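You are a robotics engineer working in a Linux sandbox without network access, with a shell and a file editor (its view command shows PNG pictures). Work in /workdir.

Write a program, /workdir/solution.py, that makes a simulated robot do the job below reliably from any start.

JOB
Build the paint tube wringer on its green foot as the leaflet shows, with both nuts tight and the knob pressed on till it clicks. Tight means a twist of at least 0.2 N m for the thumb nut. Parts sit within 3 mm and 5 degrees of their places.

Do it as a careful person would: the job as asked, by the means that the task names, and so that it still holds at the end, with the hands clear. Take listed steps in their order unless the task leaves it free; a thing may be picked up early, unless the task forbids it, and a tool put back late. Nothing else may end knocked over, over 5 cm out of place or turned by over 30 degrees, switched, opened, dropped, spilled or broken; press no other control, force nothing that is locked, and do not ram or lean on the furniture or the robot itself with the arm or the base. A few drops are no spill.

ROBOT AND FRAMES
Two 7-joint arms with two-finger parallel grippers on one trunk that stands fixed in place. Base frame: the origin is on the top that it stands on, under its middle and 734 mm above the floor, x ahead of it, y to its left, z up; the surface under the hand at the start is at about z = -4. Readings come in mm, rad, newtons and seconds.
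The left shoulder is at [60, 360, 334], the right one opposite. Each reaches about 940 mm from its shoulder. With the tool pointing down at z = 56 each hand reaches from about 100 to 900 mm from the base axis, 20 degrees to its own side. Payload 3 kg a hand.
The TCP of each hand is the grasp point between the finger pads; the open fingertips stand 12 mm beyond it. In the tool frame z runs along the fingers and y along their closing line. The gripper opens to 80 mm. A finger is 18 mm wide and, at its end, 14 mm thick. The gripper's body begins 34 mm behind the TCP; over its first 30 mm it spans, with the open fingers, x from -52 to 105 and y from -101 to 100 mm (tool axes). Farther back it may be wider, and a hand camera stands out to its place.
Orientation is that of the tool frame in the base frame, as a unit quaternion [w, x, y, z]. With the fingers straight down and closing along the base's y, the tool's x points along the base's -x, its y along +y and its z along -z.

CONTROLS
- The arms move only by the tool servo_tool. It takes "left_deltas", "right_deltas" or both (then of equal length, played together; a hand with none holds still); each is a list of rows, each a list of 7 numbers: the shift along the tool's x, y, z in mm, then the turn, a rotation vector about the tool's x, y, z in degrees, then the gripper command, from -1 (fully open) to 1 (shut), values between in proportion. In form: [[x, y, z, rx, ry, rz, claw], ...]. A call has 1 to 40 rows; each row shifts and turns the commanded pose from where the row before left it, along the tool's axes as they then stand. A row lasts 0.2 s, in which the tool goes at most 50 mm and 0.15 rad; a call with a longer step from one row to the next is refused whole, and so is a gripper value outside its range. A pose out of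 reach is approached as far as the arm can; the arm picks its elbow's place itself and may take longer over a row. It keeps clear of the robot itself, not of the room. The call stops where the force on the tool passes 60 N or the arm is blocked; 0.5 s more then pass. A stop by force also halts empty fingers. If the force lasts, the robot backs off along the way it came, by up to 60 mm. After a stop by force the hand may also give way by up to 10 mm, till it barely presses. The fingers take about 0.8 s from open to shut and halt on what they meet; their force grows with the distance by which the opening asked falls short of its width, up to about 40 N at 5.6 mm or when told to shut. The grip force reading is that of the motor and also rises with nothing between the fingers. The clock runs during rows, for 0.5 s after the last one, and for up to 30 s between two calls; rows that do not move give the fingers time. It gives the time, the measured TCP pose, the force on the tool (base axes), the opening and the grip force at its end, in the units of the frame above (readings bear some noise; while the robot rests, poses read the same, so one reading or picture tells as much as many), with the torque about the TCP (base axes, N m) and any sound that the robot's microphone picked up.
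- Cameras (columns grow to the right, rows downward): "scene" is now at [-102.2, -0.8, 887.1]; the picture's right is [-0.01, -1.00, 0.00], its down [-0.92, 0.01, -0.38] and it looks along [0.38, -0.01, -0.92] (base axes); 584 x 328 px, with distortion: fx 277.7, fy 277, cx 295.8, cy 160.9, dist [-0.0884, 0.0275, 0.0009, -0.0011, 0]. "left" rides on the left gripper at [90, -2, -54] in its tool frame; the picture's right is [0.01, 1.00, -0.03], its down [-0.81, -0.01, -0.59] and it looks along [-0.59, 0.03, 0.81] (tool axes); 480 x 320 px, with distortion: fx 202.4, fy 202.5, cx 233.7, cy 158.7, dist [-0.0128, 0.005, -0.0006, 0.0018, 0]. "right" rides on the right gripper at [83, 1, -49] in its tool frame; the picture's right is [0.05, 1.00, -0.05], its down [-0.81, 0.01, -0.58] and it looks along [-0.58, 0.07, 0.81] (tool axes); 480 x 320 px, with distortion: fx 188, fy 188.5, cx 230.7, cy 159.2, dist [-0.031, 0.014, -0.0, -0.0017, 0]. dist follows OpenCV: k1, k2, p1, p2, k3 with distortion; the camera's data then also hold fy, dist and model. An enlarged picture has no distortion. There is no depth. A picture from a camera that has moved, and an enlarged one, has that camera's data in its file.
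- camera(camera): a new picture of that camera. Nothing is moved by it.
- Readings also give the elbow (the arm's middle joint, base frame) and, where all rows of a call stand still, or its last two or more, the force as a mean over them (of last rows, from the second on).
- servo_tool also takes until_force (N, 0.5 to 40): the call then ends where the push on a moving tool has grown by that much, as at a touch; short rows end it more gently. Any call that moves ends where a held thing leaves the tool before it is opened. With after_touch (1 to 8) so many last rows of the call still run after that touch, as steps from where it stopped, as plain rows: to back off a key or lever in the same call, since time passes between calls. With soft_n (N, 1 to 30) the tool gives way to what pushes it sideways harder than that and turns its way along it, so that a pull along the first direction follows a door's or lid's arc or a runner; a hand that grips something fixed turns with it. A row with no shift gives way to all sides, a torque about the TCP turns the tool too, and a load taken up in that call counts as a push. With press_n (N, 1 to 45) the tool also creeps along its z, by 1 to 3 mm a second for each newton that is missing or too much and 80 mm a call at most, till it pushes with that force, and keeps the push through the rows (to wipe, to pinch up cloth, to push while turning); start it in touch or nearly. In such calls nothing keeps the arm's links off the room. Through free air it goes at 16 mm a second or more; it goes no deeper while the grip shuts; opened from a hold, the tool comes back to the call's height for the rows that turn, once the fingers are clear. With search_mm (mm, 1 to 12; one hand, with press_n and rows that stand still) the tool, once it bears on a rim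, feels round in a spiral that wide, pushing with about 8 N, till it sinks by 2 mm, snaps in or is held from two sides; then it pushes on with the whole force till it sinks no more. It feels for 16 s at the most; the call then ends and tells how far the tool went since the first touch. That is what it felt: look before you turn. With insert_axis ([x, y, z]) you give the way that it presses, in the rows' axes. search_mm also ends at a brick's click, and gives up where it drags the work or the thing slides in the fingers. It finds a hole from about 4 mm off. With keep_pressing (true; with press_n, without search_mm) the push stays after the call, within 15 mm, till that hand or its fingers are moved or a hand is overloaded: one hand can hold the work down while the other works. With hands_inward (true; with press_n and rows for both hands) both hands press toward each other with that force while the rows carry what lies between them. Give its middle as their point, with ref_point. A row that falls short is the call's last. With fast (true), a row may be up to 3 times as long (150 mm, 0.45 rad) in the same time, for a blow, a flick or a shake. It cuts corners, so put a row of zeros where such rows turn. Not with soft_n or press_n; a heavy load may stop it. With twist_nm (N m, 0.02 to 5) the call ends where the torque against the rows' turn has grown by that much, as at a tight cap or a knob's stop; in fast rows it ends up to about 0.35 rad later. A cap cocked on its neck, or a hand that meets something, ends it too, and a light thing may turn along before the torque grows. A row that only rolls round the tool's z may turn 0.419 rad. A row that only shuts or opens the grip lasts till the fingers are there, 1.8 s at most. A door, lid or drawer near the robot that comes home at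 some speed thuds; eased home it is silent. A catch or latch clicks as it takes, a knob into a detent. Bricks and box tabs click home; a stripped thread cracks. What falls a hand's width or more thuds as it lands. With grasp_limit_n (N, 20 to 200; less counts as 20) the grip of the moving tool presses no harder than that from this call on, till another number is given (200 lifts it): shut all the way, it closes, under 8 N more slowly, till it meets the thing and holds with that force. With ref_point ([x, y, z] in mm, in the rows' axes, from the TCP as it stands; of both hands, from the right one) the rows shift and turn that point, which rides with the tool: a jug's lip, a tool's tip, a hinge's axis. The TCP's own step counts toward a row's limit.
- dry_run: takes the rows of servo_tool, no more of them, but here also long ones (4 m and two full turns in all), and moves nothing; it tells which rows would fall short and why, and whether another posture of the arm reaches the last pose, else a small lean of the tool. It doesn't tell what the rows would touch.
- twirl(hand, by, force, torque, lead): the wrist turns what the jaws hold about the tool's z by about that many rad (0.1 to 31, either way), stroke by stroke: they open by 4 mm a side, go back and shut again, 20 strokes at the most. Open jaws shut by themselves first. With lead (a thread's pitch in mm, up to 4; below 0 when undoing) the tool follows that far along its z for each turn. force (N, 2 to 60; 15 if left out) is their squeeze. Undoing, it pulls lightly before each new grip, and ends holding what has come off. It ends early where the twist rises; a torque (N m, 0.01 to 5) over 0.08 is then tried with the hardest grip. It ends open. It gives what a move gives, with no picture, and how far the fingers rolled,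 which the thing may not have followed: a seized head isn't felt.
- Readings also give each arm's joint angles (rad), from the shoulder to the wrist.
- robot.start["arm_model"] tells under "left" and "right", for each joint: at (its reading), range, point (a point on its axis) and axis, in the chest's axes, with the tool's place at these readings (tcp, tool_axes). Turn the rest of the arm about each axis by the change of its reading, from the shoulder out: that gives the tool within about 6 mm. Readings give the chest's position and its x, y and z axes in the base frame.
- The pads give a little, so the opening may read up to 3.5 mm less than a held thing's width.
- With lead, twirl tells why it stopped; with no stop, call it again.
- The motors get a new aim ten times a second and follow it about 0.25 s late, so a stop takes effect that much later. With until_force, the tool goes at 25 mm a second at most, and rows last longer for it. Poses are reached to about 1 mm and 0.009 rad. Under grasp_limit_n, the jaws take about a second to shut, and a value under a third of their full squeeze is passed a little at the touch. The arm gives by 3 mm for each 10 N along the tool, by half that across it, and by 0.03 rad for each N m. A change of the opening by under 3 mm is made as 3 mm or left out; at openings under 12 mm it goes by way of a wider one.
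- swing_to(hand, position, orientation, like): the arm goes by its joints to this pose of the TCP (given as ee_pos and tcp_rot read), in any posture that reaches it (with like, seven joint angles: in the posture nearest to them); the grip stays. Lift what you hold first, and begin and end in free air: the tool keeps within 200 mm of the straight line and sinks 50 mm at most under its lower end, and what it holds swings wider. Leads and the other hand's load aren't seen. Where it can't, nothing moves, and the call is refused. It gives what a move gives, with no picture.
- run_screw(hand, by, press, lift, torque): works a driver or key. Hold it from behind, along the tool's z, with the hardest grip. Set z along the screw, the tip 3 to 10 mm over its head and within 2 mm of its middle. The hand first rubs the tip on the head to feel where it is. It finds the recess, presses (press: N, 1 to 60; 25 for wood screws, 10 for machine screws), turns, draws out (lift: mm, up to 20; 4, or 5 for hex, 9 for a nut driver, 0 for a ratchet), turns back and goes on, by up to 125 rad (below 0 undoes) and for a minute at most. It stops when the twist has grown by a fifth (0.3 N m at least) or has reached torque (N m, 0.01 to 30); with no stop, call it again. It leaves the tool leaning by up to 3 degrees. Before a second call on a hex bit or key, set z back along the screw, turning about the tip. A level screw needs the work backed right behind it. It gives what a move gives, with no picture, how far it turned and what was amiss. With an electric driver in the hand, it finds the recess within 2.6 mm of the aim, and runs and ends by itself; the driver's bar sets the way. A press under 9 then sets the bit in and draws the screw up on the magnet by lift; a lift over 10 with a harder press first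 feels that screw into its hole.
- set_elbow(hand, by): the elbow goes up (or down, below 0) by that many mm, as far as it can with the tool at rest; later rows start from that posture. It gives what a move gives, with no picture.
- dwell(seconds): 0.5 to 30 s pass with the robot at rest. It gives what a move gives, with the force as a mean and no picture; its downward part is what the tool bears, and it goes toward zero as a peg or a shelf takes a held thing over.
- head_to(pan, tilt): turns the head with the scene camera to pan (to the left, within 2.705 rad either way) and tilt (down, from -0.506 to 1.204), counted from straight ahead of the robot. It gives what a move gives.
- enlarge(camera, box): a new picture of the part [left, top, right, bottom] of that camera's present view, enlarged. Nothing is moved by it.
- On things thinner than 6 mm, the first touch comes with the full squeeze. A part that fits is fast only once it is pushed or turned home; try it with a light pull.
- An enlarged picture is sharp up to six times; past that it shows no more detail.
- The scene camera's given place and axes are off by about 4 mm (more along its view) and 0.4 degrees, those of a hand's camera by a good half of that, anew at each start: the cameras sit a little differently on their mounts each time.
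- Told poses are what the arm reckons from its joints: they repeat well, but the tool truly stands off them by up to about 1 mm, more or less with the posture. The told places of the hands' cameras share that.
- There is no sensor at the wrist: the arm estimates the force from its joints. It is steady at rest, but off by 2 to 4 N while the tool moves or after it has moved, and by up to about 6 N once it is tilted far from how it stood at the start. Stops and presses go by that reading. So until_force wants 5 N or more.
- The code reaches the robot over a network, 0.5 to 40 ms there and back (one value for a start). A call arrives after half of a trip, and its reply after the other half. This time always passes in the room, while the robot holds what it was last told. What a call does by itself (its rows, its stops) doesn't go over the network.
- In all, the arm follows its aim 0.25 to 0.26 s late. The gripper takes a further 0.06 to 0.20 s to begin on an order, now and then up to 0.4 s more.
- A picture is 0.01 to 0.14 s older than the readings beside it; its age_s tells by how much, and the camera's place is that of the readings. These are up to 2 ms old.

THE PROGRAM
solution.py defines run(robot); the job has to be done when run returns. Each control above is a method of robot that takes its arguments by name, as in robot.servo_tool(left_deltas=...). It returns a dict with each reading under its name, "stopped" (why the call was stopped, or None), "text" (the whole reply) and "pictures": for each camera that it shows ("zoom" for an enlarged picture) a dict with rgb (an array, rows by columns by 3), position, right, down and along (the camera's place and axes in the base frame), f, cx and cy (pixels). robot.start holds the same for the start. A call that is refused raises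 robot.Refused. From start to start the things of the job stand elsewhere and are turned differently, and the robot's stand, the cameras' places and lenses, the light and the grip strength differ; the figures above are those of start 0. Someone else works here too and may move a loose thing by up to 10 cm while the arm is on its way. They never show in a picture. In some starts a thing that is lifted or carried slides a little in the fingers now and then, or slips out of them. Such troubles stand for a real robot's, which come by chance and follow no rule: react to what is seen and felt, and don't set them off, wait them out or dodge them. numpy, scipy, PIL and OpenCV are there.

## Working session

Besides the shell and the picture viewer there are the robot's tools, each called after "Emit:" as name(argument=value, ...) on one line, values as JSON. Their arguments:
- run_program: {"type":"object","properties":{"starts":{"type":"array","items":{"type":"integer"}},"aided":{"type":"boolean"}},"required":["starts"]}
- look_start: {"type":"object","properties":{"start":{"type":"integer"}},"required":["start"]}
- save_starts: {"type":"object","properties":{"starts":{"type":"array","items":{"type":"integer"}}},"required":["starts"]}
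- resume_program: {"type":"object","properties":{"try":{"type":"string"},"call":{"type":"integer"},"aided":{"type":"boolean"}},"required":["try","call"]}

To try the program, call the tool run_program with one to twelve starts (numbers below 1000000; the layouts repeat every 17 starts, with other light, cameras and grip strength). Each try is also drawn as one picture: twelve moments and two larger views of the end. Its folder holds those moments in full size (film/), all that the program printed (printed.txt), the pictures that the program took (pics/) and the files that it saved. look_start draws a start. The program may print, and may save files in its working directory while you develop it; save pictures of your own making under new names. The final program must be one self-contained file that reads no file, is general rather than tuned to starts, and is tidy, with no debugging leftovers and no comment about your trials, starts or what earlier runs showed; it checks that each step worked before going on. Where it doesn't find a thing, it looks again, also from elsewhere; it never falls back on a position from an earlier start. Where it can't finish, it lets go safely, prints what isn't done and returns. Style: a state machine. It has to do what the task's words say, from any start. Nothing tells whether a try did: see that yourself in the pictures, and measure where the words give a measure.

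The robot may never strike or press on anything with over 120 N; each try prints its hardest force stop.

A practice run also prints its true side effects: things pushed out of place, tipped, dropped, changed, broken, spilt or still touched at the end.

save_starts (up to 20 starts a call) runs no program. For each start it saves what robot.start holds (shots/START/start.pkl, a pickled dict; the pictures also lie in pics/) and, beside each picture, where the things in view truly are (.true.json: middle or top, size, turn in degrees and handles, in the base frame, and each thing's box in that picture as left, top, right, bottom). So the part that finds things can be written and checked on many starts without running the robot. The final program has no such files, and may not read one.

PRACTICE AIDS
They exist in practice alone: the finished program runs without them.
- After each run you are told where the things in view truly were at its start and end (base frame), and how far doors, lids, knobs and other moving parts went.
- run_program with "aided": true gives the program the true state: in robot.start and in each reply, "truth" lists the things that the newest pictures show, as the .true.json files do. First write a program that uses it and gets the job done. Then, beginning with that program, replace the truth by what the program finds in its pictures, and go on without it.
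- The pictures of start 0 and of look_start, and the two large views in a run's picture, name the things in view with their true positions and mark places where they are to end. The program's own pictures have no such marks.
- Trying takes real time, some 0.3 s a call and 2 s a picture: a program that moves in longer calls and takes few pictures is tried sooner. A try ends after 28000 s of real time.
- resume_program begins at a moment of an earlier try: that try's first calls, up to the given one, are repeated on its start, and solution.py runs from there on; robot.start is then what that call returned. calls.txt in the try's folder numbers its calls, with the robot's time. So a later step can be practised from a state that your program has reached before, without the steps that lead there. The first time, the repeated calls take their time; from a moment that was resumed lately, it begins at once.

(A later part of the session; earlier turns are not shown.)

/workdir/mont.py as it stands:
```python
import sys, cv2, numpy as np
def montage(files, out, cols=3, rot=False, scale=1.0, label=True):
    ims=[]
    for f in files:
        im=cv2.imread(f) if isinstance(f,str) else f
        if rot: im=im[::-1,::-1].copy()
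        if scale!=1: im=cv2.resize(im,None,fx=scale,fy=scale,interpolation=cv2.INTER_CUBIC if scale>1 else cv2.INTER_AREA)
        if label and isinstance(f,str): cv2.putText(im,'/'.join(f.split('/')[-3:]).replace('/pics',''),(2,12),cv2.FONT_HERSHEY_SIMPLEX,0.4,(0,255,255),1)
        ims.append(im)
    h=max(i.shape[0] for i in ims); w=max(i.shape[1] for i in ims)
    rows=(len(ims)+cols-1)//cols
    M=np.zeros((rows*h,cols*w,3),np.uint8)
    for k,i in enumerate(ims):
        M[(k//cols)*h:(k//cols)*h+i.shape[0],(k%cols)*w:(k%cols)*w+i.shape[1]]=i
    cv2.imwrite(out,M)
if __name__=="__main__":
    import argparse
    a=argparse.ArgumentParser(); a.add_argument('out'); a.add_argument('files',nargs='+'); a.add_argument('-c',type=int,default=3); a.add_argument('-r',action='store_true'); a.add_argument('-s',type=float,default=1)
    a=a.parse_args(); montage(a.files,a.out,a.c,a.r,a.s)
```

```bash
cd /workdir; cat src/g_room.py src/h_sight.py src/zz_dev.py
```

```text
# ---------------------------------------------------------------------------------------- the scene

class Thing:
    """The foot or a part, as last seen."""

    def __init__(self, kind, pose, scale, seat=None):
        self.kind, self.pose, self.scale, self.seat = kind, pose, scale, seat
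        self.shape, self.half = kind.shape.scaled(scale), scale * np.array(kind.half)
        self.radius = np.linalg.norm(self.shape.edges[:, :3], axis=1).max()
        self.failed_grasps = []     # hand and pose
        self.may_wait = False       # it is known that it can still be picked when its turn comes

    @property
    def place(self):
        return self.pose[:3, 3]

    def solids(self):
        return self.shape.at(self.pose)

    def corners(self):
        return np.vstack([solid.corners() for solid in self.solids()])

    def skin(self, pose, spacing):
        return np.vstack([solid.skin(spacing) for solid in self.shape.at(pose)])

    def bottom(self, pose):
        return self.skin(pose, 5)[:, 2].min()

    def turned_like(self, pose, like):
        """Of the poses that are as good as this one, the one that is turned most like the other."""
        return max((pose @ symmetry for symmetry in self.kind.symmetries),
                   key=lambda twin: np.sum(twin[:3, :3] * like[:3, :3]))

    def is_near(self, pose, mm, degrees):
        """Whether it lies that near the pose; a round thing may be turned about its axis at will."""
        twin = self.turned_like(self.pose, pose)
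        if self.kind.is_round:
            return distance(twin, pose) < mm and twin[:3, 2] @ pose[:3, 2] > math.cos(degrees * DEG)
        return distance(twin, pose) < mm and angle_between(twin, pose) < degrees * DEG


class Room:
    """All that is known to stand about the robot. Clutter is what is seen but not recognised, such as the boards."""

    def __init__(self, hands):
        self.hands, self.table, self.scale = hands, -4.0, 1.0
        self.foot, self.things, self.leaflet, self.clutter = None, [], [], []
        self.stand = [rod(0, 0, 58, -20, 62, 20), box((-130, -33, 60), (82, 33, 118), 20),
                      Solid(shift(-50, 0, 340) @ turn(-12.3 * DEG * Y), (22, 22, 240), True, 15),
                      box((-200, -110, 560), (-20, 110, 1000))]
        for x, y, z in (hand.arm.shoulder for hand in hands):
            self.stand += [box((x - 160, y - 97, -20), (x + 97, y + 97, 1))]
            self.stand += [rod(x, y, radius, 0, top, 27) for radius, top in ((73, 30), (67, 85), (61, z))]
            self.stand += [box((x - 155, y - side, 0), (x + 18, y + side, top), 27)
                           for side, top in ((95, 20), (87, 55), (80, 95))]

    def solids(self, *without):
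        """Everything on the table but these things."""
        things = [thing for thing in [self.foot, *self.things] if thing and thing not in without]
        return self.stand + self.leaflet + [solid for thing in things for solid in thing.solids()]

    def blockers(self, eye, *without):
        """What may hide something from a camera at the eye."""
        arms = [solid for hand in self.hands if np.linalg.norm(hand.camera.told[:3, 3] - eye) > 50
                for solid in hand.solids(hand.posture)]
        return [solid for solid in self.solids(*without) + arms if solid.gap(eye) + solid.berth > 0]

    def other(self, hand):
        return self.hands[hand is self.hands[0]]

    def loose(self, kind=None):
        return [thing for thing in self.things if not thing.seat and kind in (None, thing.kind)]

    def goal(self, seat):
        return self.foot.pose @ nudged(seat.pose, (self.scale - 1) * seat.pose[:3, 3])

    def way(self, seat):
        return self.foot.pose[:3, :3] @ seat.way

    def open_seats(self):
        taken = [thing.seat for thing in self.things]
        return [seat for seat in SEATS if seat not in taken]

    def missing(self):
        """The kinds of which too few are known."""
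        kinds = [seat.kind for seat in self.open_seats()]
        return [kind for kind in dict.fromkeys(kinds) if len(self.loose(kind)) < kinds.count(kind)]

    def at_turn_of(self, thing):
        """The room as it will be at the thing's last seat, and that seat."""
        seats = self.open_seats()
        last = max(k for k, seat in enumerate(seats) if seat.kind is thing.kind)
        used = [seat.kind for seat in seats[:last]]
        later = copy.copy(self)
        later.things = [other for other in self.things if other is thing or other.seat or other.kind not in used]
        later.things += [Thing(seat.kind, self.goal(seat), self.scale, seat) for seat in seats[:last]]
        return later, seats[last]


# ---------------------------------------------------------------------------------------- finding things

LEAST_SUPPORT = 0.5


def disc(pixels):
    return cv2.getStructuringElement(cv2.MORPH_ELLIPSE, (int(pixels) | 1,) * 2)


class Overview:
    """A wide view of the table, split up by colour. What is already known is left out."""

    def __init__(self, room, view):
        self.room, self.view = room, view
        self.density = view.pixels_per_mm(view.on_level(view.size / 2, room.table))
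        image = cv2.GaussianBlur(view.rgb.astype(np.float32), (0, 0), 1.0)
        image += 0.03 * image.mean()
        grey = image.mean(2)
        low, high = np.percentile(grey, (50, 85))
        image /= np.median(image[(grey >= low) & (grey <= high)], axis=0)
        red, blue, light = np.log(image[..., 0] / image[..., 1]), np.log(image[..., 2] / image[..., 1]), image.max(2)
        ground = ndimage.grey_closing(cv2.medianBlur(light[::4, ::4].copy(), 5), max(int(42 * self.density), 3))
        light /= np.maximum(cv2.resize(ground, light.shape[::-1]), 0.6)
        self.masks = {"brass": (blue < -0.42) & (red > -0.1) & (red < 0.5),
                      "red": (red > 0.42) & (blue > -0.4),
                      "blue": (red < -0.2) & (blue > 0.28),
                      "green": (red < -0.2) & (np.abs(blue) < 0.22),
                      "black": (light < 0.52) & (np.abs(red) < 0.15) & (blue - red > -0.1),
                      "any": (np.log(light) / 0.42) ** 2 + (red / 0.17) ** 2 + (blue / 0.3) ** 2 > 1}
        self.grid = np.stack(np.meshgrid(*(np.arange(1, size, 3) for size in view.size)), -1)
        self.floor = view.on_level(self.grid.reshape(-1, 2), room.table)
        self.unknown = np.ones(len(self.floor), bool)
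        self.leave_out(room.blockers(view.eye))

    def leave_out(self, solids):
        self.unknown &= in_sight(self.view.eye, self.floor, self.view.behind(solids).blockers, 4.0)

    def keep_within(self, place, radius):
        self.unknown &= np.linalg.norm(self.floor[:, :2] - place[:2], axis=1) < radius

    def unknown_mask(self):
        return cv2.resize(np.uint8(self.unknown).reshape(self.grid.shape[:2]), self.view.size.tolist())

    def patches(self, colour, thinnest, smallest, largest):
        """The pixels of each patch of that colour with an area (mm²) in that range, the largest first."""
        mask = cv2.morphologyEx(self.masks[colour] & self.unknown_mask(), cv2.MORPH_CLOSE, disc(4 * self.density + 1))
        mask = cv2.morphologyEx(mask, cv2.MORPH_OPEN, disc(thinnest * self.density))
        count, labels = cv2.connectedComponents(mask)
        found = []
        for pixels in (np.argwhere(labels == label)[:, ::-1] for label in range(1, count)):
            area = len(pixels) / self.view.pixels_per_mm(self.view.on_level(pixels.mean(0), self.room.table)) ** 2
            if smallest < area < largest:
                found.append(pixels)
        return sorted(found, key=len, reverse=True)

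    def leads(self, kind):
        """Places where such a part may lie. Bare steel has no colour of its own, so its edges have to tell."""
        view, part = self.view, Thing(kind, np.eye(4), self.room.scale)
        level = self.room.table + kind.levels[0] + 12
        if kind.colour in self.masks:
            patches = self.patches(kind.colour, 4, 0.12 * part.radius ** 2 + 50, 4.5 * part.radius ** 2 + 2500)
            return [view.on_level(pixels.mean(0), level) for pixels in patches]
        step = max(1, round(1.5 * self.density))
        charts = view.nearness(step) * self.unknown_mask()[::step, ::step]
        charts -= 0.5 * charts.mean(0)
        middle = view.on_level(view.size / 2, level)
        scores = np.zeros(charts.shape[1:], np.float32)
        for pose in resting_poses(part, kind.ups[0], view, middle, level - 12):
            points, tangents = part.shape.outline(apply(inverse(pose), view.eye))
            pixels, ahead = (view.project(apply(pose, points + k * tangents)) - view.project(middle) for k in (0, 1))
            directions = np.round(np.arctan2(*(ahead - pixels).T[::-1]) * 8 / math.pi + 4).astype(int) % 8
            total = sum(np.roll(charts[direction], (-row, -column), (0, 1))
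                        for direction, (column, row) in zip(directions, np.round(pixels / step).astype(int)))
            scores = np.maximum(scores, total / len(points))
        scores *= self.unknown_mask()[::step, ::step]
        peaks = np.argwhere((scores == ndimage.maximum_filter(scores, 21)) & (scores > 0.2))
        peaks = sorted(peaks, key=lambda peak: -scores[tuple(peak)])[:3]
        return [view.on_level(step * peak[::-1], level) for peak in peaks]

    def clutter(self):
        """Low boxes round the larger patches that differ from the table."""
        for pixels in self.patches("any", 12, 900, 60000):
            (x, y), size, degrees = cv2.minAreaRect(np.float32(self.view.on_level(pixels, self.room.table + 7)[:, :2]))
            yield Solid(shift(x, y, self.room.table) @ turn(degrees * DEG * Z), (size[0] / 2, size[1] / 2, 8))


def resting_poses(thing, up, view, place, level):
    """The thing with that side up on that level, turned every way, where the view shows the place."""
    kind = thing.kind
    tipped = turn(np.cross(up, Z) * math.pi / 2 if up[2] == 0 else X * math.pi * (up[2] < 0))
    base = shift(*view.on_level(view.project(place), level - thing.bottom(tipped)))
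    repeats = sum(np.allclose(symmetry[:3, :3] @ up, up) for symmetry in kind.symmetries)
    angles = np.linspace(0, 2 * math.pi / repeats, math.ceil(1.6 * thing.radius / repeats), endpoint=False)
    return [base @ turn(angle * Z) @ tipped for angle in angles]


def match(thing, view, seed_groups, reach, doubt):
    """The support and the pose of the best match of the thing, starting from the best seeds of each group."""
    poses = [fit(thing.shape, seed, [view], doubt)[0]
             for seeds in seed_groups for seed in slide(thing.shape, seeds, view, reach, count=3)]
    return max(((support(thing.shape, pose, [view]), pose) for pose in poses), key=lambda pair: pair[0])


def recognise(thing, view, place, reach, levels):
    """The support and the pose of the thing, lying on whichever of its faces fits best, near the place."""
    found = []
    for up in thing.kind.ups:
        groups = [resting_poses(thing, up, view, place, level) for level in levels]
        score, pose = match(thing, view, groups, reach, doubts((4, 4, 3), (1, 1, 4)))
        found.append((score - 0.04 * bool(found), pose))
    return max(found, key=lambda pair: pair[0])


def scan(room, look, overview):
    """Adds the parts that the overview shows to the room. `look` takes the enlarged views."""
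    kinds = list(dict.fromkeys(seat.kind for seat in room.open_seats()))
    for colour in ("green", "blue", "red", "brass", "black", "steel"):
        alike = [kind for kind in kinds if kind.colour == colour]
        if not alike or (colour == "steel" and alike[0] not in room.missing()):
            continue
        for place in overview.leads(alike[0]):
            guesses = [Thing(kind, shift(*place), room.scale) for kind in alike]
            radius = max(guess.radius for guess in guesses)
            view = look(place, 1.3 * radius + 10)
            view = view.behind(room.blockers(view.eye), place, 2 * radius)
            scores = []
            for guess in guesses:
                levels = guess.kind.levels[:1 if view.eye[2] > 500 else None]
                score, guess.pose = recognise(guess, view, place, 6 + 0.4 * radius, room.table + np.array(levels))
                scores.append(score)
            best = guesses[int(np.argmax(scores))]
            note('scan_'+colour, best, [view], scores)  # DEV
            if max(scores) > LEAST_SUPPORT:
                room.things.append(best)
                overview.leave_out(best.solids())


def find_foot(room, look, overview):
    """The foot, if the overview shows it."""
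    for pixels in overview.patches("green", 6, 2500, 40000)[:4]:
        place = overview.view.on_level(pixels.mean(0), room.table + 12)
        view = look(place + 40 * Z, 125)
        view = view.behind(room.blockers(view.eye))
        found = []
        for scale in (0.92, 0.96, 1.0, 1.04, 1.08):
            foot = Thing(FOOT, shift(*place), scale)
            seeds = resting_poses(foot, Z, view, place, room.table)
            for seed in slide(foot.shape, [seed for seed in seeds if seed[0, 0] > 0], view, 55, count=2, grain=1.2):
                pose, growth = fit(foot.shape, seed, [view], doubts((5, 5, 0), (0, 0, 3), 0.03), 5.0)
                found.append((support(foot.shape.scaled(growth), pose, [view]), pose, scale * growth))
        score, pose, scale = max(found, key=lambda entry: entry[0])
        note('foot', Thing(FOOT, pose, scale), [view], [score, scale])  # DEV
        if score > LEAST_SUPPORT:
            return Thing(FOOT, pose, scale)
    return None


def find_leaflet(room, look):
    """The solids of the leaflet that stands behind the foot; none if it isn't seen."""
    guess = shift(room.foot.place[0] + 190, room.foot.place[1], room.table)
    view = look(apply(guess, [(-110, -350, 0), (-110, 350, 0), (260, 0, 290)]))
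    view = view.behind(room.blockers(view.eye))
    seeds = [guess @ turn(angle * DEG * Z) @ turn(-60 * DEG * Y) for angle in range(-18, 19, 3)]
    found = []
    for shape in (LEAFLET.scaled(scale) for scale in np.arange(0.88, 1.13, 0.04)):
        for seed in slide(shape, seeds, view, 160, count=2, grain=3.0):
            pose, growth = fit(shape, seed, [view], doubts((15, 15, 3), (0.5, 0.5, 3), 0.03), 12.0)
            found.append((support(shape.scaled(growth), pose, [view], 3.0), shape.scaled(growth), pose))
    score, shape, pose = max(found, key=lambda entry: entry[0])
    print('   leaflet', round(score, 2), ps(pose), shape.solids[0].half)  # DEV
    return [Solid(solid.pose, solid.half, berth=5) for solid in shape.at(pose) if score > LEAST_SUPPORT]


import sys,time,pickle,os; sys.path.insert(0,'/workdir')
np.set_printoptions(precision=2,suppress=True,linewidth=200)
ps=lambda P:'%s %s'%(P[:3,3].round(1),Rotation.from_matrix(P[:3,:3]).as_rotvec(degrees=True).round(1))
COUNT=[0,0]
OUT=['.',True]
def note(tag,thing,views,extra=None,old=None):
    COUNT[0]+=1; pose=thing.pose
    if old is not None: old=thing.turned_like(old,pose)
    if OUT[1]: print('   %03d %s %s'%(COUNT[0],tag,thing.kind.name),ps(pose) if old is None else 'd %s %s'%((pose[:3,3]-old[:3,3]).round(1),(turn_between(old,pose)/DEG).round(1)),'sup',*['%.2f/%d'%(support(thing.shape,pose,[v]),len(v.trace(thing.shape,pose)[0])) for v in views],'' if extra is None else np.round(extra,3),flush=True)
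    for i,v in enumerate(views):
        im=np.uint8(np.clip(v.rgb[...,::-1]*max(1,110/v.rgb.mean()),0,255)).copy()
        for u in v.trace(thing.shape,pose)[1]: cv2.circle(im,tuple(np.round(u*8).astype(int).tolist()),4,(0,255,0),-1,cv2.LINE_AA,3)
        cv2.imwrite(OUT[0]+'/d%03d_%s%d.jpg'%(COUNT[0],tag,i),im)
class Proxy:
    def __init__(s,r): s.__dict__['r']=r
    def __getattr__(s,n):
        a=getattr(s.r,n)
        if n in('start','Refused'): return a
        def f(**k):
            COUNT[1]+=1; r=a(**k); s.__dict__['last']=r
            if r.get('stopped'): print('   STOP',n,r['stopped'])
            for l in r['text'].split('\n'):
                if 'sound' in l or 'heard' in l: print('   ',l)
            return r
        return f
def save(job,state):
    class P(pickle.Pickler):
        def persistent_id(s,o):
            if isinstance(o,Proxy): return 'robot'
            if isinstance(o,Seat): return 'SEATS[%d]'%SEATS.index(o)
            if isinstance(o,Kind): return [k for k,v in globals().items() if v is o][0]
            if isinstance(o,type) and globals().get(o.__name__) is o: return o.__name__
    P(open('job%03d.pkl'%COUNT[1],'wb')).dump((job,state.__name__))
def restore(path,robot):
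    class U(pickle.Unpickler):
        def persistent_load(s,k): return robot if k=='robot' else eval(k)
    job,name=U(open(path,'rb')).load(); return job,getattr(job,name)
def loop(job,state):
    while state:
        print('[%d] %s'%(COUNT[1],state.__name__),*([job.seat.name,job.hand.name,'cost %.1f'%job.plan.cost] if state.__name__=='approach' else []),flush=True)
        if state.__name__ in('screw','press','choose'): save(job,state)
        state=state()
```

```bash
cd /workdir; cat src/i_plan.py src/k_job.py
```

```text
# ---------------------------------------------------------------------------------------- planning

@dataclass
class Reach:
    """A way to a pose of the tool: by the joints to `start`, in `posture`, and straight on from there."""
    pose: np.ndarray
    start: np.ndarray
    posture: np.ndarray
    cost: float


class Planner:
    """Finds postures and paths for one hand, given the opening of its jaws and the thing that it deals with."""

    def __init__(self, room, hand, thing=None):
        self.room, self.hand, self.arm, self.thing = room, hand, hand.arm, thing
        self.solids = room.solids(thing) + room.other(hand).solids(room.other(hand).parked)

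    def tool_gap(self, poses, width):
        """The gripper's least gap at these poses; the table counts for its body, but not for its fingers."""
        fingers, body = self.hand.skin(round(width), 6)
        points = np.array([apply(pose, np.vstack([fingers, body])) for pose in poses])
        lowest = points[:, len(fingers):, 2].min() - self.room.table
        return min(gaps(points, self.solids, far=25).min(), 0.4 * lowest)

    def arm_gaps(self, postures):
        """For each posture, the least gap of the arm to the scene and of the gripper to its own arm."""
        links = self.arm.balls(postures)
        outer, inner = links[:, 7:], links[:, :13]
        body = moved_balls(self.arm.tool(postures), GRIPPER_BALLS)
        apart = np.linalg.norm(body[:, :, None, :3] - inner[:, None, :, :3], axis=3)
        return np.minimum.reduce([gaps(outer[..., :3], self.solids, outer[..., 3]),
                                  (outer[..., 2] - outer[..., 3]).min(1) - self.room.table - 10,
                                  (apart - body[:, :, None, 3] - inner[:, None, :, 3]).min((1, 2))])

    def posture(self, pose, like=None, pull=0.02):
        """The best free posture for the pose and its cost, or None and infinity."""
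        postures = self.arm.postures(pose)
        if not len(postures):
            return None, math.inf
        like = self.hand.posture if like is None else like
        costs = self.arm.strain(postures) + pull * ((postures - like) ** 2).sum(1)
        best = np.argsort(costs)[:24]
        room = self.arm_gaps(postures[best])
        costs = np.where(room > 8, costs[best] + (40 - room) / 20, math.inf)
        return (postures[best[costs.argmin()]], costs.min()) if costs.min() < math.inf else (None, math.inf)

    def reach(self, pose, way, least, width):
        """How to come to the pose straight from at least that far along `way`, or None."""
        gap = self.tool_gap([pose], width)
        if gap < LEAST_GAP:
            return None
        posture, cost = self.posture(pose)
        if posture is None:
            return None
        length = next((d for d in np.arange(least, least + 121, 15)
                       if self.tool_gap([nudged(pose, d * way)], width) > 18), None)
        if length is None:
            return None
        gap = min(gap, self.tool_gap([nudged(pose, d * way) for d in np.arange(8, length, 10)], width))
        start = nudged(pose, length * way)
        first, _ = self.posture(start, posture, 3.0)
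        if gap < LEAST_GAP or first is None or np.abs(first - posture).max() > 0.9:
            return None
        return Reach(pose, start, first, cost + max(0, 10 - gap) ** 2 / 20)

    def route(self, goal, grip=None):
        """Postures to swing through to reach the goal posture, or None. `grip` is the held thing's pose."""
        skin = np.vstack([*self.hand.skin(round(self.hand.width), 14),
                          *([] if grip is None else [self.thing.skin(grip, 8)])])

        def clearances(postures):
            tools = self.arm.tool(postures)
            points = np.einsum("nij,kj->nki", tools[:, :3, :3], skin) + tools[:, None, :3, 3]
            return np.minimum.reduce([gaps(points, self.solids), points[..., 2].min(1) - self.room.table - 20,
                                      self.arm_gaps(postures) + 10]), tools[:, :3, 3]

        ends = np.array([self.hand.posture, goal])
        end_gaps, end_places = clearances(ends)

        def is_free(a, b):
            postures = np.linspace(a, b, 2 + math.ceil(np.abs(b - a) @ JOINT_LEVERS / 25))
            for some in (postures[2::5], postures):
                if len(some):
                    found, places = clearances(some)
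                    gone = np.linalg.norm(places[:, None] - end_places, axis=2)
                    if (found < np.minimum((end_gaps - 6 + 0.08 * gone).min(1), 24)).any():
                        return False
            return True

        nodes, checked = list(ends), {}
        for batch in self.waypoints(ends):
            nodes += batch
            while True:
                lengths = np.linalg.norm(np.array(nodes)[:, None] - nodes, axis=2) + 0.3
                for pair, free in checked.items():
                    if not free:
                        lengths[pair] = lengths[pair[::-1]] = 0
                total, before = dijkstra(lengths, indices=1, return_predecessors=True)
                if np.isinf(total[0]):
                    break
                path = [0]
                while path[-1] != 1:
                    path.append(before[path[-1]])
                for pair in zip(path, path[1:]):
                    if pair not in checked:
                        checked[pair] = is_free(nodes[pair[0]], nodes[pair[1]])
                    if not checked[pair]:
                        break
                else:
                    return [nodes[k] for k in path[1:]]
        return None

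    def waypoints(self, ends):
        """Batches of postures ever higher over the way between two postures."""
        yield []
        between = np.linspace(*ends, 5)
        for height in (110, 180, 260, 360, 480):
            batch = []
            for like, pose in zip(between, self.arm.tool(between)):
                pose[2, 3] = self.room.table + height
                batch.append(self.posture(pose, like, 1.0)[0])
            yield [posture for posture in batch if posture is not None]
        yield [np.array([swivel, *PARKED[1:]]) for swivel in (-0.7, 0.0, 0.7)]


GRIPPER_BALLS = np.vstack([balls((0, -75, -68), (0, 75, -68), 42, 4), [(92, 0, -65, 30)]])
JOINT_LEVERS = np.array([450, 450, 300, 400, 200, 220, 100])
LEAST_GAP = 1.5
JAW_PLAY = 10.0


def grasps(thing):
    """Poses of the tool that grip the thing where it lies, each with its cost and the width in the jaws."""
    kind, axes = thing.kind, thing.pose[:3, :3].T
    upright = int(np.abs(axes[:, 2]).argmax())
    up = axes[upright] * np.sign(axes[upright, 2])
    if kind.is_round and abs(axes[2, 2]) > 0.7:
        upright, up = 2, axes[2] * np.sign(axes[2, 2])
        closings = [(0.0, math.cos(a) * axes[0] + math.sin(a) * axes[1], 0) for a in np.arange(6) * 30 * DEG]
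    elif kind.is_round:
        level = unit(np.cross(axes[2], Z))
        upright, up = 0, np.cross(level, axes[2])
        closings = [(abs(a) * 4, math.cos(a) * level + math.sin(a) * up, 0) for a in np.array([0, -15, 15]) * DEG]
    else:
        closings = [(float(thing.half[k] < 20), axes[k], k) for k in range(3) if k != upright and thing.half[k] < 33]
    middle = apply(thing.pose, (0, 0, kind.grip_z * thing.scale))
    found = []
    for (cost, closing, across), sign, lean in itertools.product(closings, (1, -1), np.array([-30,-22,-15, 0, 15, 30, 38, 45, 52]) * DEG):
        ahead = unit(np.cross(up, sign * closing))
        tip = 1.8 + 8.8 * (math.cos(lean) + 0.8 * abs(math.sin(lean))) + (thing.half[across] + 19) * abs(closing @ up)
        top = thing.half[upright] - (middle - thing.place) @ up
        rise = max(0.0, top - kind.grip_depth, top - 2 * thing.half[upright] + tip)
        for aside in (0, 7, -7) if thing.half.max() > 35 else (0,):
            pose = frame(np.transpose([ahead, sign * closing, np.cross(ahead, sign * closing)]),
                         middle + rise * up + aside * ahead) @ turn(lean * Y) @ shift(z=-PAD_MIDDLE)
            found.append((cost + 2.5 * abs(lean) + abs(aside) / 20, pose, 2 * thing.half[across]))
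    return sorted(found, key=lambda grasp: grasp[0])


PAD_MIDDLE = 2.85


def mounting(planner, seat, grip, width):
    """The best way to bring the thing, held with that grip, to its seat, or None."""
    room, kind = planner.room, seat.kind
    way = room.foot.pose[:3, :3] @ seat.way
    poses = [room.goal(seat) @ symmetry @ inverse(grip) for symmetry in kind.symmetries]
    best = None
    for pose in sorted(poses, key=lambda pose: pose[2, 2]):
        lean = math.acos(min(-pose[2, 2], 1))
        if lean > 100 * DEG or (best and best.cost < 2.5 * lean):
            break
        for short in np.arange(0, seat.may_slide * room.scale + 1, 3):
            end = nudged(pose, short * way)
            if not seat.may_slide or planner.tool_gap([end], width + JAW_PLAY) > 3:
                reach = planner.reach(end, way, seat.travel * room.scale + HOVER - short, width + JAW_PLAY)
                if reach:
                    reach.cost += 2.5 * lean + short / 40
                    best = reach if not best or reach.cost < best.cost else best
                    break
    return best


HOVER = 22.0


@dataclass
class Plan:
    hand: Hand
    thing: Thing
    width: float
    reach: Reach
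    cost: float


def best_plan(room, things, hands, onward, like=None):
    """The best way to pick one of the things so that `onward(planner, grip, width)` finds a way on, or None."""
    options = [(cost + (0 if like is None else 2 * angle_between(pose, like)), pose, width, planner)
               for thing in things for planner in [Planner(room, hand, thing) for hand in hands]
               for cost, pose, width in grasps(thing)]
    best, onward_costs = None, {}
    for cost, pose, width, planner in sorted(options, key=lambda option: option[0]):
        if best and cost + min(onward_costs.values()) > best.cost - 0.5:
            break
        thing = planner.thing
        grip = inverse(pose) @ thing.pose
        key = (planner.hand, *np.round(10 * grip[:3, 2 if thing.kind.is_round else slice(3)]).ravel(), *grip[:3, 3].round())
        if onward_costs.get(key) == math.inf:
            continue
        for way in (-pose[:3, 2], Z) if pose[2, 2] > -0.99 else (Z,):
            reach = planner.reach(pose, way, 65, width + JAW_PLAY)
            if reach and lifts_freely(planner, reach):
                if key not in onward_costs:
                    way_on = onward(planner, grip, width)
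                    onward_costs[key] = way_on.cost if way_on else math.inf
                total = cost + reach.cost + onward_costs[key]
                if total < (best.cost if best else math.inf):
                    best = Plan(planner.hand, thing, width, reach, total)
                break
    return best


def lifts_freely(planner, reach):
    thing = planner.thing
    steps = np.linspace(5 * Z, reach.start[:3, 3] - reach.pose[:3, 3], 14)
    found = gaps(thing.skin(thing.pose, 5) + np.vstack([0 * Z, steps])[:, None], planner.solids)
    return found.min() > min(found[0] - 0.7, 2.0)


# ---------------------------------------------------------------------------------------- the job

class Hitch(Exception):
    """A step did not work out."""


class Job:
    """The state machine. Each state is a method that returns the next state."""

    def __init__(self, robot):
        self.robot = robot
        self.hands = [Hand(robot, name) for name in HANDS]
        self.room = Room(self.hands)
        self.steps = leaflet_steps()
        self.seat = self.plan = self.hand = self.thing = self.grip = self.reach = None

    def run(self, state):
        while state:
            state = state()

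    def choose(self):
        room = self.room
        done = [thing.seat for thing in room.things]
        seats = [seat for step in self.steps for seat in step if seat not in done]
        if not seats:
            return self.finish
        self.seat = seats[0]
        self.plan = best_plan(room, room.loose(self.seat.kind), self.hands, self.onward)
        self.hand, self.thing = self.plan.hand, self.plan.thing
        return self.approach

    def onward(self, planner, grip, width):
        return mounting(planner, self.seat, grip, width)

    def approach(self):
        hand, reach = self.hand, self.plan.reach
        self.park(self.room.other(hand))
        hand.set_jaws(self.plan.width + JAW_PLAY)
        self.travel(hand, reach.posture, reach.start)
        return self.grasp

    def grasp(self):
        hand, thing, reach = self.hand, self.thing, self.plan.reach
        grip, back = inverse(reach.pose) @ thing.pose, reach.start[:3, 3] - reach.pose[:3, 3]
        views = [hand.look(thing.corners(), 12)]
        if not locate(self.room, thing, views, 10):
            raise Hitch("gone")
        hand.move(nudged(thing.pose @ inverse(grip), 22 * unit(back)), 70)
        views.append(hand.look(thing.corners(), 6))
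        if not locate(self.room, thing, views, 0):
            raise Hitch("gone")
        hand.move(thing.pose @ inverse(grip), 25, until_force=10)
        hand.set_jaws(0)
        self.grip = inverse(hand.pose) @ thing.pose
        hand.move(nudged(hand.aim, 5 * Z), 25)
        hand.move(nudged(hand.aim, back - 5 * Z), 70)
        return self.carry

    def carry(self):
        self.measure_grip()
        self.reach = self.onward(Planner(self.room, self.hand, self.thing), self.grip, self.plan.width)
        self.target = self.reach.pose @ self.grip
        self.travel(self.hand, self.reach.posture, self.reach.start)
        return self.align

    def align(self):
        hand, room = self.hand, self.room
        self.measure_grip()
        foot = room.foot
        goal = room.goal(self.seat)
        views = [hand.look(foot.corners(), 5), hand.look(goal[:3, 3] + [0 * Z, self.seat.travel * Z], 35)]
        blockers = room.solids(foot)
        seen, _ = fit(foot.shape, foot.pose, views, doubts(0.7, 0.1), blockers, 2.0)
        note("foot", foot.shape, seen, views, blockers, foot.pose)
        self.target = seen @ inverse(foot.pose) @ self.target
        return {NUT: self.screw, KNOB: self.press}.get(self.thing.kind, self.lower)

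    def lower(self):
        hand, room = self.hand, self.room
        end = self.target @ inverse(self.grip)
        top = self.reach.start[2, 3] - self.reach.pose[2, 3]
        hand.move(nudged(end, (top - HOVER + 4) * Z), 40)
        hand.move(nudged(end, -0.7 * Z), 15, until_force=12)
        print("   lowered", ps(inverse(end) @ hand.pose), hand.force)
        hand.set_jaws(self.plan.width + JAW_PLAY)
        self.grip = None
        hand.move(nudged(hand.aim, top * Z), 70)
        return self.check

    def screw(self):
        return None

    def press(self):
        return None

    def check(self):
        room, thing = self.room, self.thing
        thing.pose = room.goal(self.seat)
        locate(room, thing, [self.hand.look(thing.corners(), 8)], 0)
        thing.seat = self.seat
        return self.choose

    def finish(self):
        for hand in self.hands:
            self.park(hand)

    def measure_grip(self):
        hand, thing = self.hand, self.thing
        thing.pose = hand.pose @ self.grip
        views = [hand.look(thing.corners(), 6)]
        seen, _ = fit(thing.shape, thing.pose, views, doubts((1.5, 0.5, 1.5), (1, 4, 1), axes=hand.pose))
        note("held", thing.shape, seen, views, (), thing.pose)
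        thing.pose, self.grip = seen, inverse(hand.pose) @ seen

    def park(self, hand):
        if np.abs(hand.posture - hand.parked).max() > 0.2:
            self.travel(hand, hand.parked)

    def travel(self, hand, posture, pose=None):
        holds = hand is self.hand and self.grip is not None
        route = Planner(self.room, hand, self.thing if holds else None).route(posture, self.grip if holds else None)
        if route is None:
            raise Hitch("there is no free way for the arm")
        for stop in route:
            if not hand.swing(stop, pose if stop is route[-1] else None):
                raise Hitch("the arm was stopped on its way")


def locate(room, thing, views, reach):
    blockers = room.solids(thing)
    seeds = [thing.pose]
    if reach:
        seeds = slide(thing.shape, [nudged(thing.pose, rotation=a * DEG * Z) for a in range(-15, 16, 5)], views[-1], reach, blockers)
    poses = [fit(thing.shape, seed, views, doubts(4, (0.5, 0.5, 4)), blockers)[0] for seed in seeds]
    seen = max(poses, key=lambda pose: support(thing.shape, pose, views, blockers))
    note("part", thing.shape, seen, views, blockers, thing.pose)
    thing.pose = seen
    return True


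def run(robot):
    job = Job(robot)
    job.run(job.prepare)
```

```bash
cd /workdir; cat dev.py world.py data.py sighttest.py plantest.py; cat t7.py t9.py
```

```text
# offline access to the dev build (restore saved jobs)
import types,build
G={'__name__':'devsol'}
import sys
m=types.ModuleType('devsol'); sys.modules['devsol']=m
exec(compile(build.source(True),'solution.py','exec'),m.__dict__)
globals().update({k:v for k,v in m.__dict__.items() if not k.startswith('__')})
# offline worlds from the dataset's truth
import pickle,json,glob,types
from dev import *
from data import load
KN={'brass saddle':SADDLE,'spacer block':SPACER,'top block':TOP_BLOCK,'drive roller':DRIVE_ROLLER,'top roller':TOP_ROLLER,'bridge plate':PLATE,'thumb nut':NUT,'winding knob':KNOB}
def truepose(t):
    k=KN[t['name']]; P=shift(*t['centre'])@turn((t['yaw']+90)*DEG*Z)
    if k in (DRIVE_ROLLER,TOP_ROLLER,KNOB): P=P@turn(90*DEG*Y)@turn(math.pi*Z)
    if k is DRIVE_ROLLER: P=P@turn(math.pi*X)@shift(z=-12)
    return P
def leaflet(t):
    k=max(t['size'])/420; P=shift(*t['centre'][:2],t['foot_top_z'][0])@turn((t['yaw']+90)*DEG*Z)@shift(x=-92*k)@turn(-60*DEG*Y)
    return [Solid(x.pose,x.half,berth=5) for x in LEAFLET.scaled(k).at(P)]
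def world(k,D,ba=pickle.load(open('/workdir/footba.pkl','rb')),SC=pickle.load(open('/workdir/scales.pkl','rb'))):
    d=D[k]; rb=types.SimpleNamespace(start=d['start']); H=[Hand(rb,h) for h in HANDS]
    for h in H: h.posture=PARKED; h.pose=h.arm.tool(PARKED[None])[0]
    R=Room(H); R.scale=SC[k]; R.table=min(t['foot_top_z'][0] for t in d['truth'] if t['name'] in KN)
    F=ba[k]['pose'] if k in ba else shift(305,-456,0); F[2,3]=R.table+12*R.scale
    R.foot=Thing(FOOT,F,R.scale)
    R.things=[Thing(KN[t['name']],truepose(t),R.scale) for t in d['truth'] if t['name'] in KN]
    R.leaflet=leaflet([t for t in d['truth'] if t['name']=='leaflet'][0])
    return R
import pickle,glob,re
def load():
    D={}
    for d in sorted(glob.glob('/workdir/runs/01[012]_start*')):
        try: D[int(re.search(r'start(\d+)',d).group(1))%17]=pickle.load(open(d+'/log.pkl','rb'))
        except Exception as e: print(d,e)
    return dict(sorted(D.items()))
import numpy as np
from scipy.spatial.transform import Rotation
def toolpose(st,h):
    q=st[h+'_tcp_rot']; T=np.eye(4); T[:3,:3]=Rotation.from_quat([*q[1:],q[0]]).as_matrix(); T[:3,3]=st[h+'_ee_pos']; return T
import json,cv2
def pic(path):
    j=json.load(open(path+'.json')); j['rgb']=cv2.imread(path+'.png')[...,::-1].copy(); return j
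from world import *; from dimfit import campose
import time,sys,os,shutil
D=load(); shutil.rmtree('/tmp/o',ignore_errors=True); os.makedirs('/tmp/o'); OUT[0]='/tmp/o'; OUT[1]=False
for k in [int(a) for a in sys.argv[1:]] or D:
    d=D[k]; W=world(k,D); R=Room(W.hands); R.foot=W.foot; R.scale=W.scale; R.table=W.table
    V=lambda l:View(l['pic'],campose(l['pic'])); T=time.time()
    R.leaflet=find_leaflet(R,lambda *a:V([l for l in d['log'] if l['tag']=='leaflet'][0])); print(k,'leaflet err',(R.leaflet[0].pose-W.leaflet[0].pose)[:3,3].round() if R.leaflet else None,'%.1fs'%(time.time()-T))
    O=[Overview(R,V(l)) for l in d['log'] if l['tag']=='tile'][1]; T=time.time()
    L={kd:O.leads(kd) for kd in (SADDLE,SPACER,TOP_BLOCK,DRIVE_ROLLER,PLATE)}; L[NUT]=L[SADDLE]; L[KNOB]=L[SPACER]
    O.leave_out([s for t in W.things if t.kind not in(TOP_ROLLER,DRIVE_ROLLER) for s in t.solids()]); L[TOP_ROLLER]=O.leads(TOP_ROLLER)
    o=['%.1fs'%(time.time()-T),[len(v) for v in L.values()]]; T=time.time()
    zs=[l for l in d['log'] if l['tag'] in KN]
    for t in W.things:
        vs=[V(l) for l in zs if KN[l['tag']] is t.kind]
        if not vs: continue
        v=min(vs,key=lambda v:np.linalg.norm(v.project(t.place)-v.size/2))
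        p=min(L[t.kind],key=lambda p:np.linalg.norm(p-t.place),default=Z*999)
        if np.linalg.norm(p-t.place)>45: o.append('%s:NOLEAD%s'%(t.kind.name,t.place[:2])); continue
        v=v.behind(R.blockers(v.eye),p,2*t.radius); res=[]
        for kd in [t.kind]+[x for x in (SADDLE,NUT,SPACER,KNOB) if x.colour==t.kind.colour and x is not t.kind]:
            g=Thing(kd,np.eye(4),R.scale); sc,g.pose=recognise(g,v,p,6+.4*max(t.radius,28),[R.table+kd.levels[0]]); res.append((sc,g))
        ok=res[0][1].is_near(t.pose,25,180 if 'roller' in t.kind.name else 20)
        o.append('%s:%s%s'%(t.kind.name.split()[-1][:3],'/'.join('%.0f'%(100*r[0]) for r in res),'' if ok else '!'))
        if not ok: note('L%d'%k,res[0][1],[v])
    print('   ',*o,'%.0fs'%(time.time()-T),flush=True)
from world import *; import time
np.set_printoptions(precision=2,suppress=True,linewidth=200)
D=load()
import sys
for k in [int(a) for a in sys.argv[1:]] or D:
    R=world(k,D); out=[]; T=time.time(); tr=0
    for step in leaflet_steps():
        for seat in step:
            ts=R.loose(seat.kind)
            if not ts: out.append('(none)'); t=Thing(seat.kind,R.goal(seat),R.scale); t.seat=seat; R.things.append(t); continue
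            on=lambda p,g,w:mounting(p,seat,g,w)
            p=best_plan(R,ts,R.hands,on)
            t=p.thing if p else ts[0]
            if p:
                t0=time.time(); pl=Planner(R,p.hand,t); g=inverse(p.reach.pose)@t.pose; r1=Planner(R,p.hand).route(p.reach.posture); p.hand.posture=p.reach.posture; m=on(pl,g,p.width); r2=pl.route(m.posture,g); p.hand.posture=PARKED; tr+=time.time()-t0
                out.append('%s%.0f/%.0f:%.1f[%s%s]'%(p.hand.name[0],math.degrees(math.acos(min(1,-p.reach.pose[2,2]))),math.degrees(math.acos(min(1,-m.pose[2,2]))),p.cost,len(r1) if r1 else 'X',len(r2) if r2 else 'X'))
            else: out.append('FAIL(%s %s)'%(seat.kind.name,t.place[:2]))
            t.pose=R.goal(seat); t.seat=seat
    print(k,'%.0fs %.0fs'%(time.time()-T,tr),*out,flush=True)
def short(h,r):
    o='right' if h.name=='left' else 'left'
    print('\n'.join(l for l in r['text'].split('\n') if not l.startswith((o,'chest','head',h.name+'_elbow',h.name+'_tcp',h.name+'_mean','time',h.name+'_joint',h.name+'_ee',h.name+'_grip',h.name+' joints'))))
def screw(job):
    R=job.room; h=job.hand; rb=job.robot
    s=R.scale; tgt=job.target
    nut=lambda:(h.pose@job.grip)[:3,3]-tgt[:3,3]
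    end=tgt@inverse(job.grip)
    h.move(nudged(end,(16*s+3)*Z),30)
    h.move(nudged(end,2*Z),8,until_force=6); print('touch',nut(),h.force)
    if nut()[2]>10:
        r=h.servo(np.zeros((2,6)),press_n=5,search_mm=3,insert_axis=(-Z@h.pose[:3,:3]).tolist()); short(h,r); print('searched',nut())
    if nut()[2]>8: return None
    h.aim=h.pose
    h.set_jaws(36); h.move(nudged(h.aim,30*Z),60); job.grip=None
    t=job.thing; t.pose=nudged(tgt,4*Z); locate(R,t,[h.look(t.corners(),8)],0)
    T=frame(np.transpose([np.cross(h.pose[:3,1],-Z),h.pose[:3,1],-Z]),tgt[:3,3]+(4+6.8)*Z)
    h.move(nudged(T,30*Z)); h.move(T,20,until_force=8)
    for i in range(4):
        r=h.read(rb.twirl(hand=h.name,by=31,lead=1.0,force=15,torque=0.35)); short(h,r); print(h.pose[:3,3]-T[:3,3]); h.look(h.pose[:3,3],40)
        if r['stopped']: break
    h.aim=h.pose; job.grip=None
    h.move(nudged(h.aim,45*Z),60)
    return job.check
Job.screw=screw
def run(robot):
    rb=Proxy(robot); job,state=restore('/workdir/runs/020_start0/job244.pkl',rb); COUNT[1]=244
    for h in job.hands: h.body=gripper_solids(h.mount)
    job.room.stand=Room(job.hands).stand
    for h in job.hands: job.park(h); h.set_jaws(80); print(h.calibrate())
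    loop(job,state)
def run(robot):
    rb=Proxy(robot); job,state=restore('/workdir/runs/024_start0/job291.pkl',rb); COUNT[1]=311
    R=job.room; h=job.hand; s=R.scale; tgt=job.target; F=R.foot.pose; way=F[:3,:3]@job.seat.way
    h.rest(); h.aim=h.pose; h.set_jaws(50); h.move(nudged(h.aim,45*way),50); job.grip=None; job.thing.pose=R.goal(job.seat); job.thing.seat=job.seat
    h.move(nudged(h.aim,120*Z)); h.set_jaws(80); out={}
    def shot(tag,p,c,m):
        P=Planner(R,h); q,_=P.posture(p,pull=0.3)
        if q is None or P.tool_gap([p],80)<12 or not P.route(q): return
        try: job.travel(h,q,p)
        except robot.Refused: return
        h.rest(); v=h.look(c,m); T=v.pose
        out.setdefault(tag,[]).append(dict(rgb=v.rgb,f=v.f,cx=v.centre[0],cy=v.centre[1],position=T[:3,3],right=T[:3,0],down=T[:3,1],along=T[:3,2],tool=h.pose))
        return True
    c=apply(F,s*np.array([15,-51.5,95]))
    for az in range(0,360,45):
        for z in (32,70):
            p=shift(*c+z*Z)@turn(az*DEG*Z)@turn(math.pi*X)
            if shot('nut',p,c,22): shot('plate',p,apply(F,s*np.array([0,0,88])),70)
    c=tgt[:3,3]
    for az,z,lean,back in ((-90,110,0,0),(-130,110,0,0),(-50,110,0,0),(180,110,0,0),(0,110,0,0),(-90,50,0,50),(-130,50,0,60),(-50,50,0,60),(90,70,30,-50),(90,110,20,-50)):
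        shot('knob',shift(*c+z*Z)@turn(az*DEG*Z)@shift(x=back)@turn(math.pi*X)@turn(lean*DEG*Y),c,32)
    print({k:len(v) for k,v in out.items()}); pickle.dump((out,F,s),open('log.pkl','wb'))
```

```bash
cd /workdir; sed -i "s/if l\['tag'\] in KN\]/if isinstance(l['tag'],dict) and l['tag']['name'] in KN]/; s/KN\[l\['tag'\]\]/KN[l['tag']['name']]/" sighttest.py; (python3 - 0 1 2 3 4 5 6 7 < sighttest.py > /tmp/a.txt 2>&1 &  python3 - 8 9 10 11 12 13 14 15 16 < sighttest.py > /tmp/b.txt 2>&1; wait); cat /tmp/a.txt /tmp/b.txt | cut -c1-260
```

```text
   leaflet 0.91 [523.5  33.5  -3.9] [  1.3 -60.3   0.2] [149.52 210.74  30.11]
0 leaflet err [-1.  3.  1.] 0.5s
    0.5s [4, 7, 3, 1, 1, 4, 7, 3] sad:87/49 sad:88/40 blo:83/25 blo:77/41 blo:85 blo:91 rol:69 rol:68 pla:89 nut:88/30 nut:92/32 kno:67/27 2s
   leaflet 0.94 [518.  -62.1  -1.7] [  1.4 -60.3   4.2] [143.54 202.31  28.9 ]
1 leaflet err [11. -3.  1.] 0.5s
    0.6s [3, 5, 2, 1, 1, 3, 5, 3] sad:83/51 sad:88/57 blo:87/26 blo:82/32 blo:91 blo:90 rol:83 rol:73 pla:92 nut:94/26 kno:69/26 thumb nut:NOLEAD[ 144. -501.] 2s
   leaflet 0.96 [ 513.3 -476.4   -9.3] [ -3.  -59.6  -3.4] [145.22 204.68  29.24]
2 leaflet err [ 12. -13.   1.] 0.8s
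    0.5s [7, 3, 2, 1, 0, 7, 3, 3] sad:87/40 sad:84/67 blo:85/36 spacer block:NOLEAD[ 380. -529.] top block:NOLEAD[ 196. -456.] top block:NOLEAD[  38. -749.] rol:81! rol:80 bridge plate:NOLEAD[ 320. -706.] nut:95/23 thumb nut:NOLEAD[ 448. -695.] knob:NOLEAD[ 32
   leaflet 0.91 [ 540.5 -269.4   -5.9] [  1.3 -60.2   3.9] [138.68 195.45  27.92]
3 leaflet err [-2. -3. -0.] 0.6s
    0.6s [6, 2, 4, 1, 1, 6, 2, 3] sad:93/43 sad:67/40 blo:80/29 spacer block:NOLEAD[ 233. -603.] blo:89 blo:84 rol:77 rol:67 pla:94 thumb nut:NOLEAD[ 533. -705.] nut:91/29 knob:NOLEAD[ 342. -594.] 2s
   leaflet 0.93 [556.7  83.6  -7.7] [ -2.5 -60.7  -5.5] [143.73 202.57  28.94]
4 leaflet err [6. 1. 2.] 0.5s
    0.6s [4, 3, 2, 1, 1, 4, 3, 3] sad:90/34 sad:88/33 blo:88/33 blo:90/25 blo:92 blo:78 rol:76 rol:72 pla:96 nut:88/28 nut:92/28 kno:53/28 3s
   leaflet 0.89 [476.7  71.3   0.1] [  3.2 -60.    3.9] [153.46 216.29  30.9 ]
5 leaflet err [-3. -5.  1.] 0.5s
    0.5s [5, 6, 2, 1, 1, 5, 6, 3] sad:76/37 sad:79/34 blo:85/35 blo:86/30 blo:89 blo:91 rol:63! rol:68 pla:98 nut:76/25 nut:86/34 kno:61/64 2s
   leaflet 0.95 [523.1 -51.1  -9.3] [  3.1 -59.8   4.6] [154.49 217.74  31.11]
6 leaflet err [ 5. -2.  1.] 0.4s
    0.5s [4, 3, 1, 1, 1, 4, 3, 3] sad:82/41 sad:88/37 blo:79/35 blo:82/31 blo:90 rol:71 rol:50 pla:97 nut:79/25 nut:94/33 kno:67/34 top block:NOLEAD[ 230. -441.] 2s
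   leaflet 0.89 [ 529.3 -151.3   -6. ] [  2.5 -59.8   3.3] [142.88 201.37  28.77]
7 leaflet err [4. 7. 1.] 0.5s
    0.6s [4, 9, 3, 1, 1, 4, 9, 3] sad:93/69 sad:64/41 blo:88/29 blo:87/30 blo:85 rol:80! rol:74 pla:98 nut:92/30 nut:94/27 kno:68/28 top block:NOLEAD[ 155. -521.] 2s
   leaflet 0.92 [527.4 -15.1  -1.9] [ -0.2 -60.3  -2.2] [148.56 209.38  29.91]
8 leaflet err [ 5. -3.  1.] 0.5s
    0.5s [5, 4, 2, 1, 1, 5, 4, 3] sad:79/55 sad:75/37 blo:83/30 blo:84/33 blo:90 blo:87 rol:71 rol:72 pla:85 nut:94/23 nut:96/26 kno:71/22 2s
   leaflet 0.91 [551.6  57.   -8. ] [  0.2 -60.2  -1.7] [146.66 206.71  29.53]
9 leaflet err [7. 4. 1.] 0.5s
    0.5s [5, 3, 2, 1, 1, 5, 3, 3] sad:82/39 sad:87/35 blo:79/27 blo:86/28 blo:93 blo:93 rol:71 rol:57 pla:91 nut:93/27 nut:86/31 kno:67/33 2s
   leaflet 0.98 [519.7 -22.5  -4.9] [  2.1 -60.4   1.8] [139.58 196.72  28.1 ]
10 leaflet err [-5.  2.  1.] 0.6s
    0.5s [4, 3, 2, 1, 1, 4, 3, 3] sad:90/38 sad:84/32 blo:91/29 blo:88/41 blo:94 blo:89 rol:67 rol:56 pla:82 nut:90/24 nut:94/23 kno:67/35 3s
   leaflet 0.95 [529.    2.3  -6.8] [  3.1 -60.6   3.9] [161.62 227.79  32.54]
11 leaflet err [ 5. -5.  3.] 0.4s
    0.5s [4, 3, 2, 1, 1, 4, 3, 3] sad:81/35 sad:84/38 blo:88/29 blo:90/25 blo:90 rol:76 rol:62 pla:98 nut:95/35 nut:96/24 kno:63/37 blo:95 3s
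   leaflet 0.94 [523.2   6.1  -4.9] [  4.4 -60.2   5.8] [143.   201.55  28.79]
12 leaflet err [-1.  4.  2.] 0.5s
    0.5s [4, 3, 2, 1, 1, 4, 3, 3] sad:80/34 sad:83/26 blo:92/46 blo:89/28 blo:91 blo:88 rol:79 rol:74 pla:97 nut:93/29 nut:89/25 kno:66/32 2s
   leaflet 0.91 [511.3 138.3  -7.8] [  2.6 -60.4   2.9] [155.25 218.81  31.26]
13 leaflet err [5. 2. 1.] 0.5s
    0.5s [4, 5, 2, 1, 1, 4, 5, 3] sad:82/33 sad:90/36 blo:91/31 blo:88/33 blo:89 blo:95 rol:79! rol:73 pla:96 nut:82/33 nut:92/27 kno:62/57! 2s
   leaflet 0.92 [439.2 208.3  -7. ] [  1.2 -60.7   0.1] [150.84 212.59  30.37]
14 leaflet err [ 6. -0.  2.] 0.7s
    0.5s [4, 5, 2, 1, 1, 4, 5, 3] sad:83/31 sad:89/66 spacer block:NOLEAD[198. 429.] blo:80/36 blo:90 blo:95 rol:69 rol:70 pla:94 nut:86/36 nut:81/38 kno:67/28 2s
   leaflet 0.85 [514.3 110.   -4. ] [  4.5 -59.5   6.8] [145.32 204.81  29.26]
15 leaflet err [-1. -9.  0.] 0.5s
    0.6s [4, 8, 2, 1, 1, 4, 8, 3] sad:91/39 sad:77/35 blo:88/24 blo:85/29 blo:92 blo:87 rol:69! rol:49 pla:93 nut:94/31 nut:93/26 kno:71/27 3s
   leaflet 0.97 [548.4 -15.6  -0.8] [ -1.6 -60.4  -4.4] [142.49 200.83  28.69]
16 leaflet err [13.  1.  2.] 0.6s
    0.5s [4, 3, 2, 1, 1, 4, 3, 3] sad:72/36 sad:87/31 blo:93/27 blo:85/30 blo:90 blo:93 rol:77 rol:72 pla:98 nut:96/29 nut:96/21 kno:65/20! 3s
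```

```bash
cd /workdir; python3 - 5 13 16 15 < sighttest.py >/dev/null; ls /tmp/o; python3 mont.py /tmp/m.png /tmp/o/d*_L*.jpg -c 3 -s 0.7
```

```text
d001_L50.jpg
d002_L130.jpg
d003_L130.jpg
d004_L160.jpg
d005_L150.jpg
```

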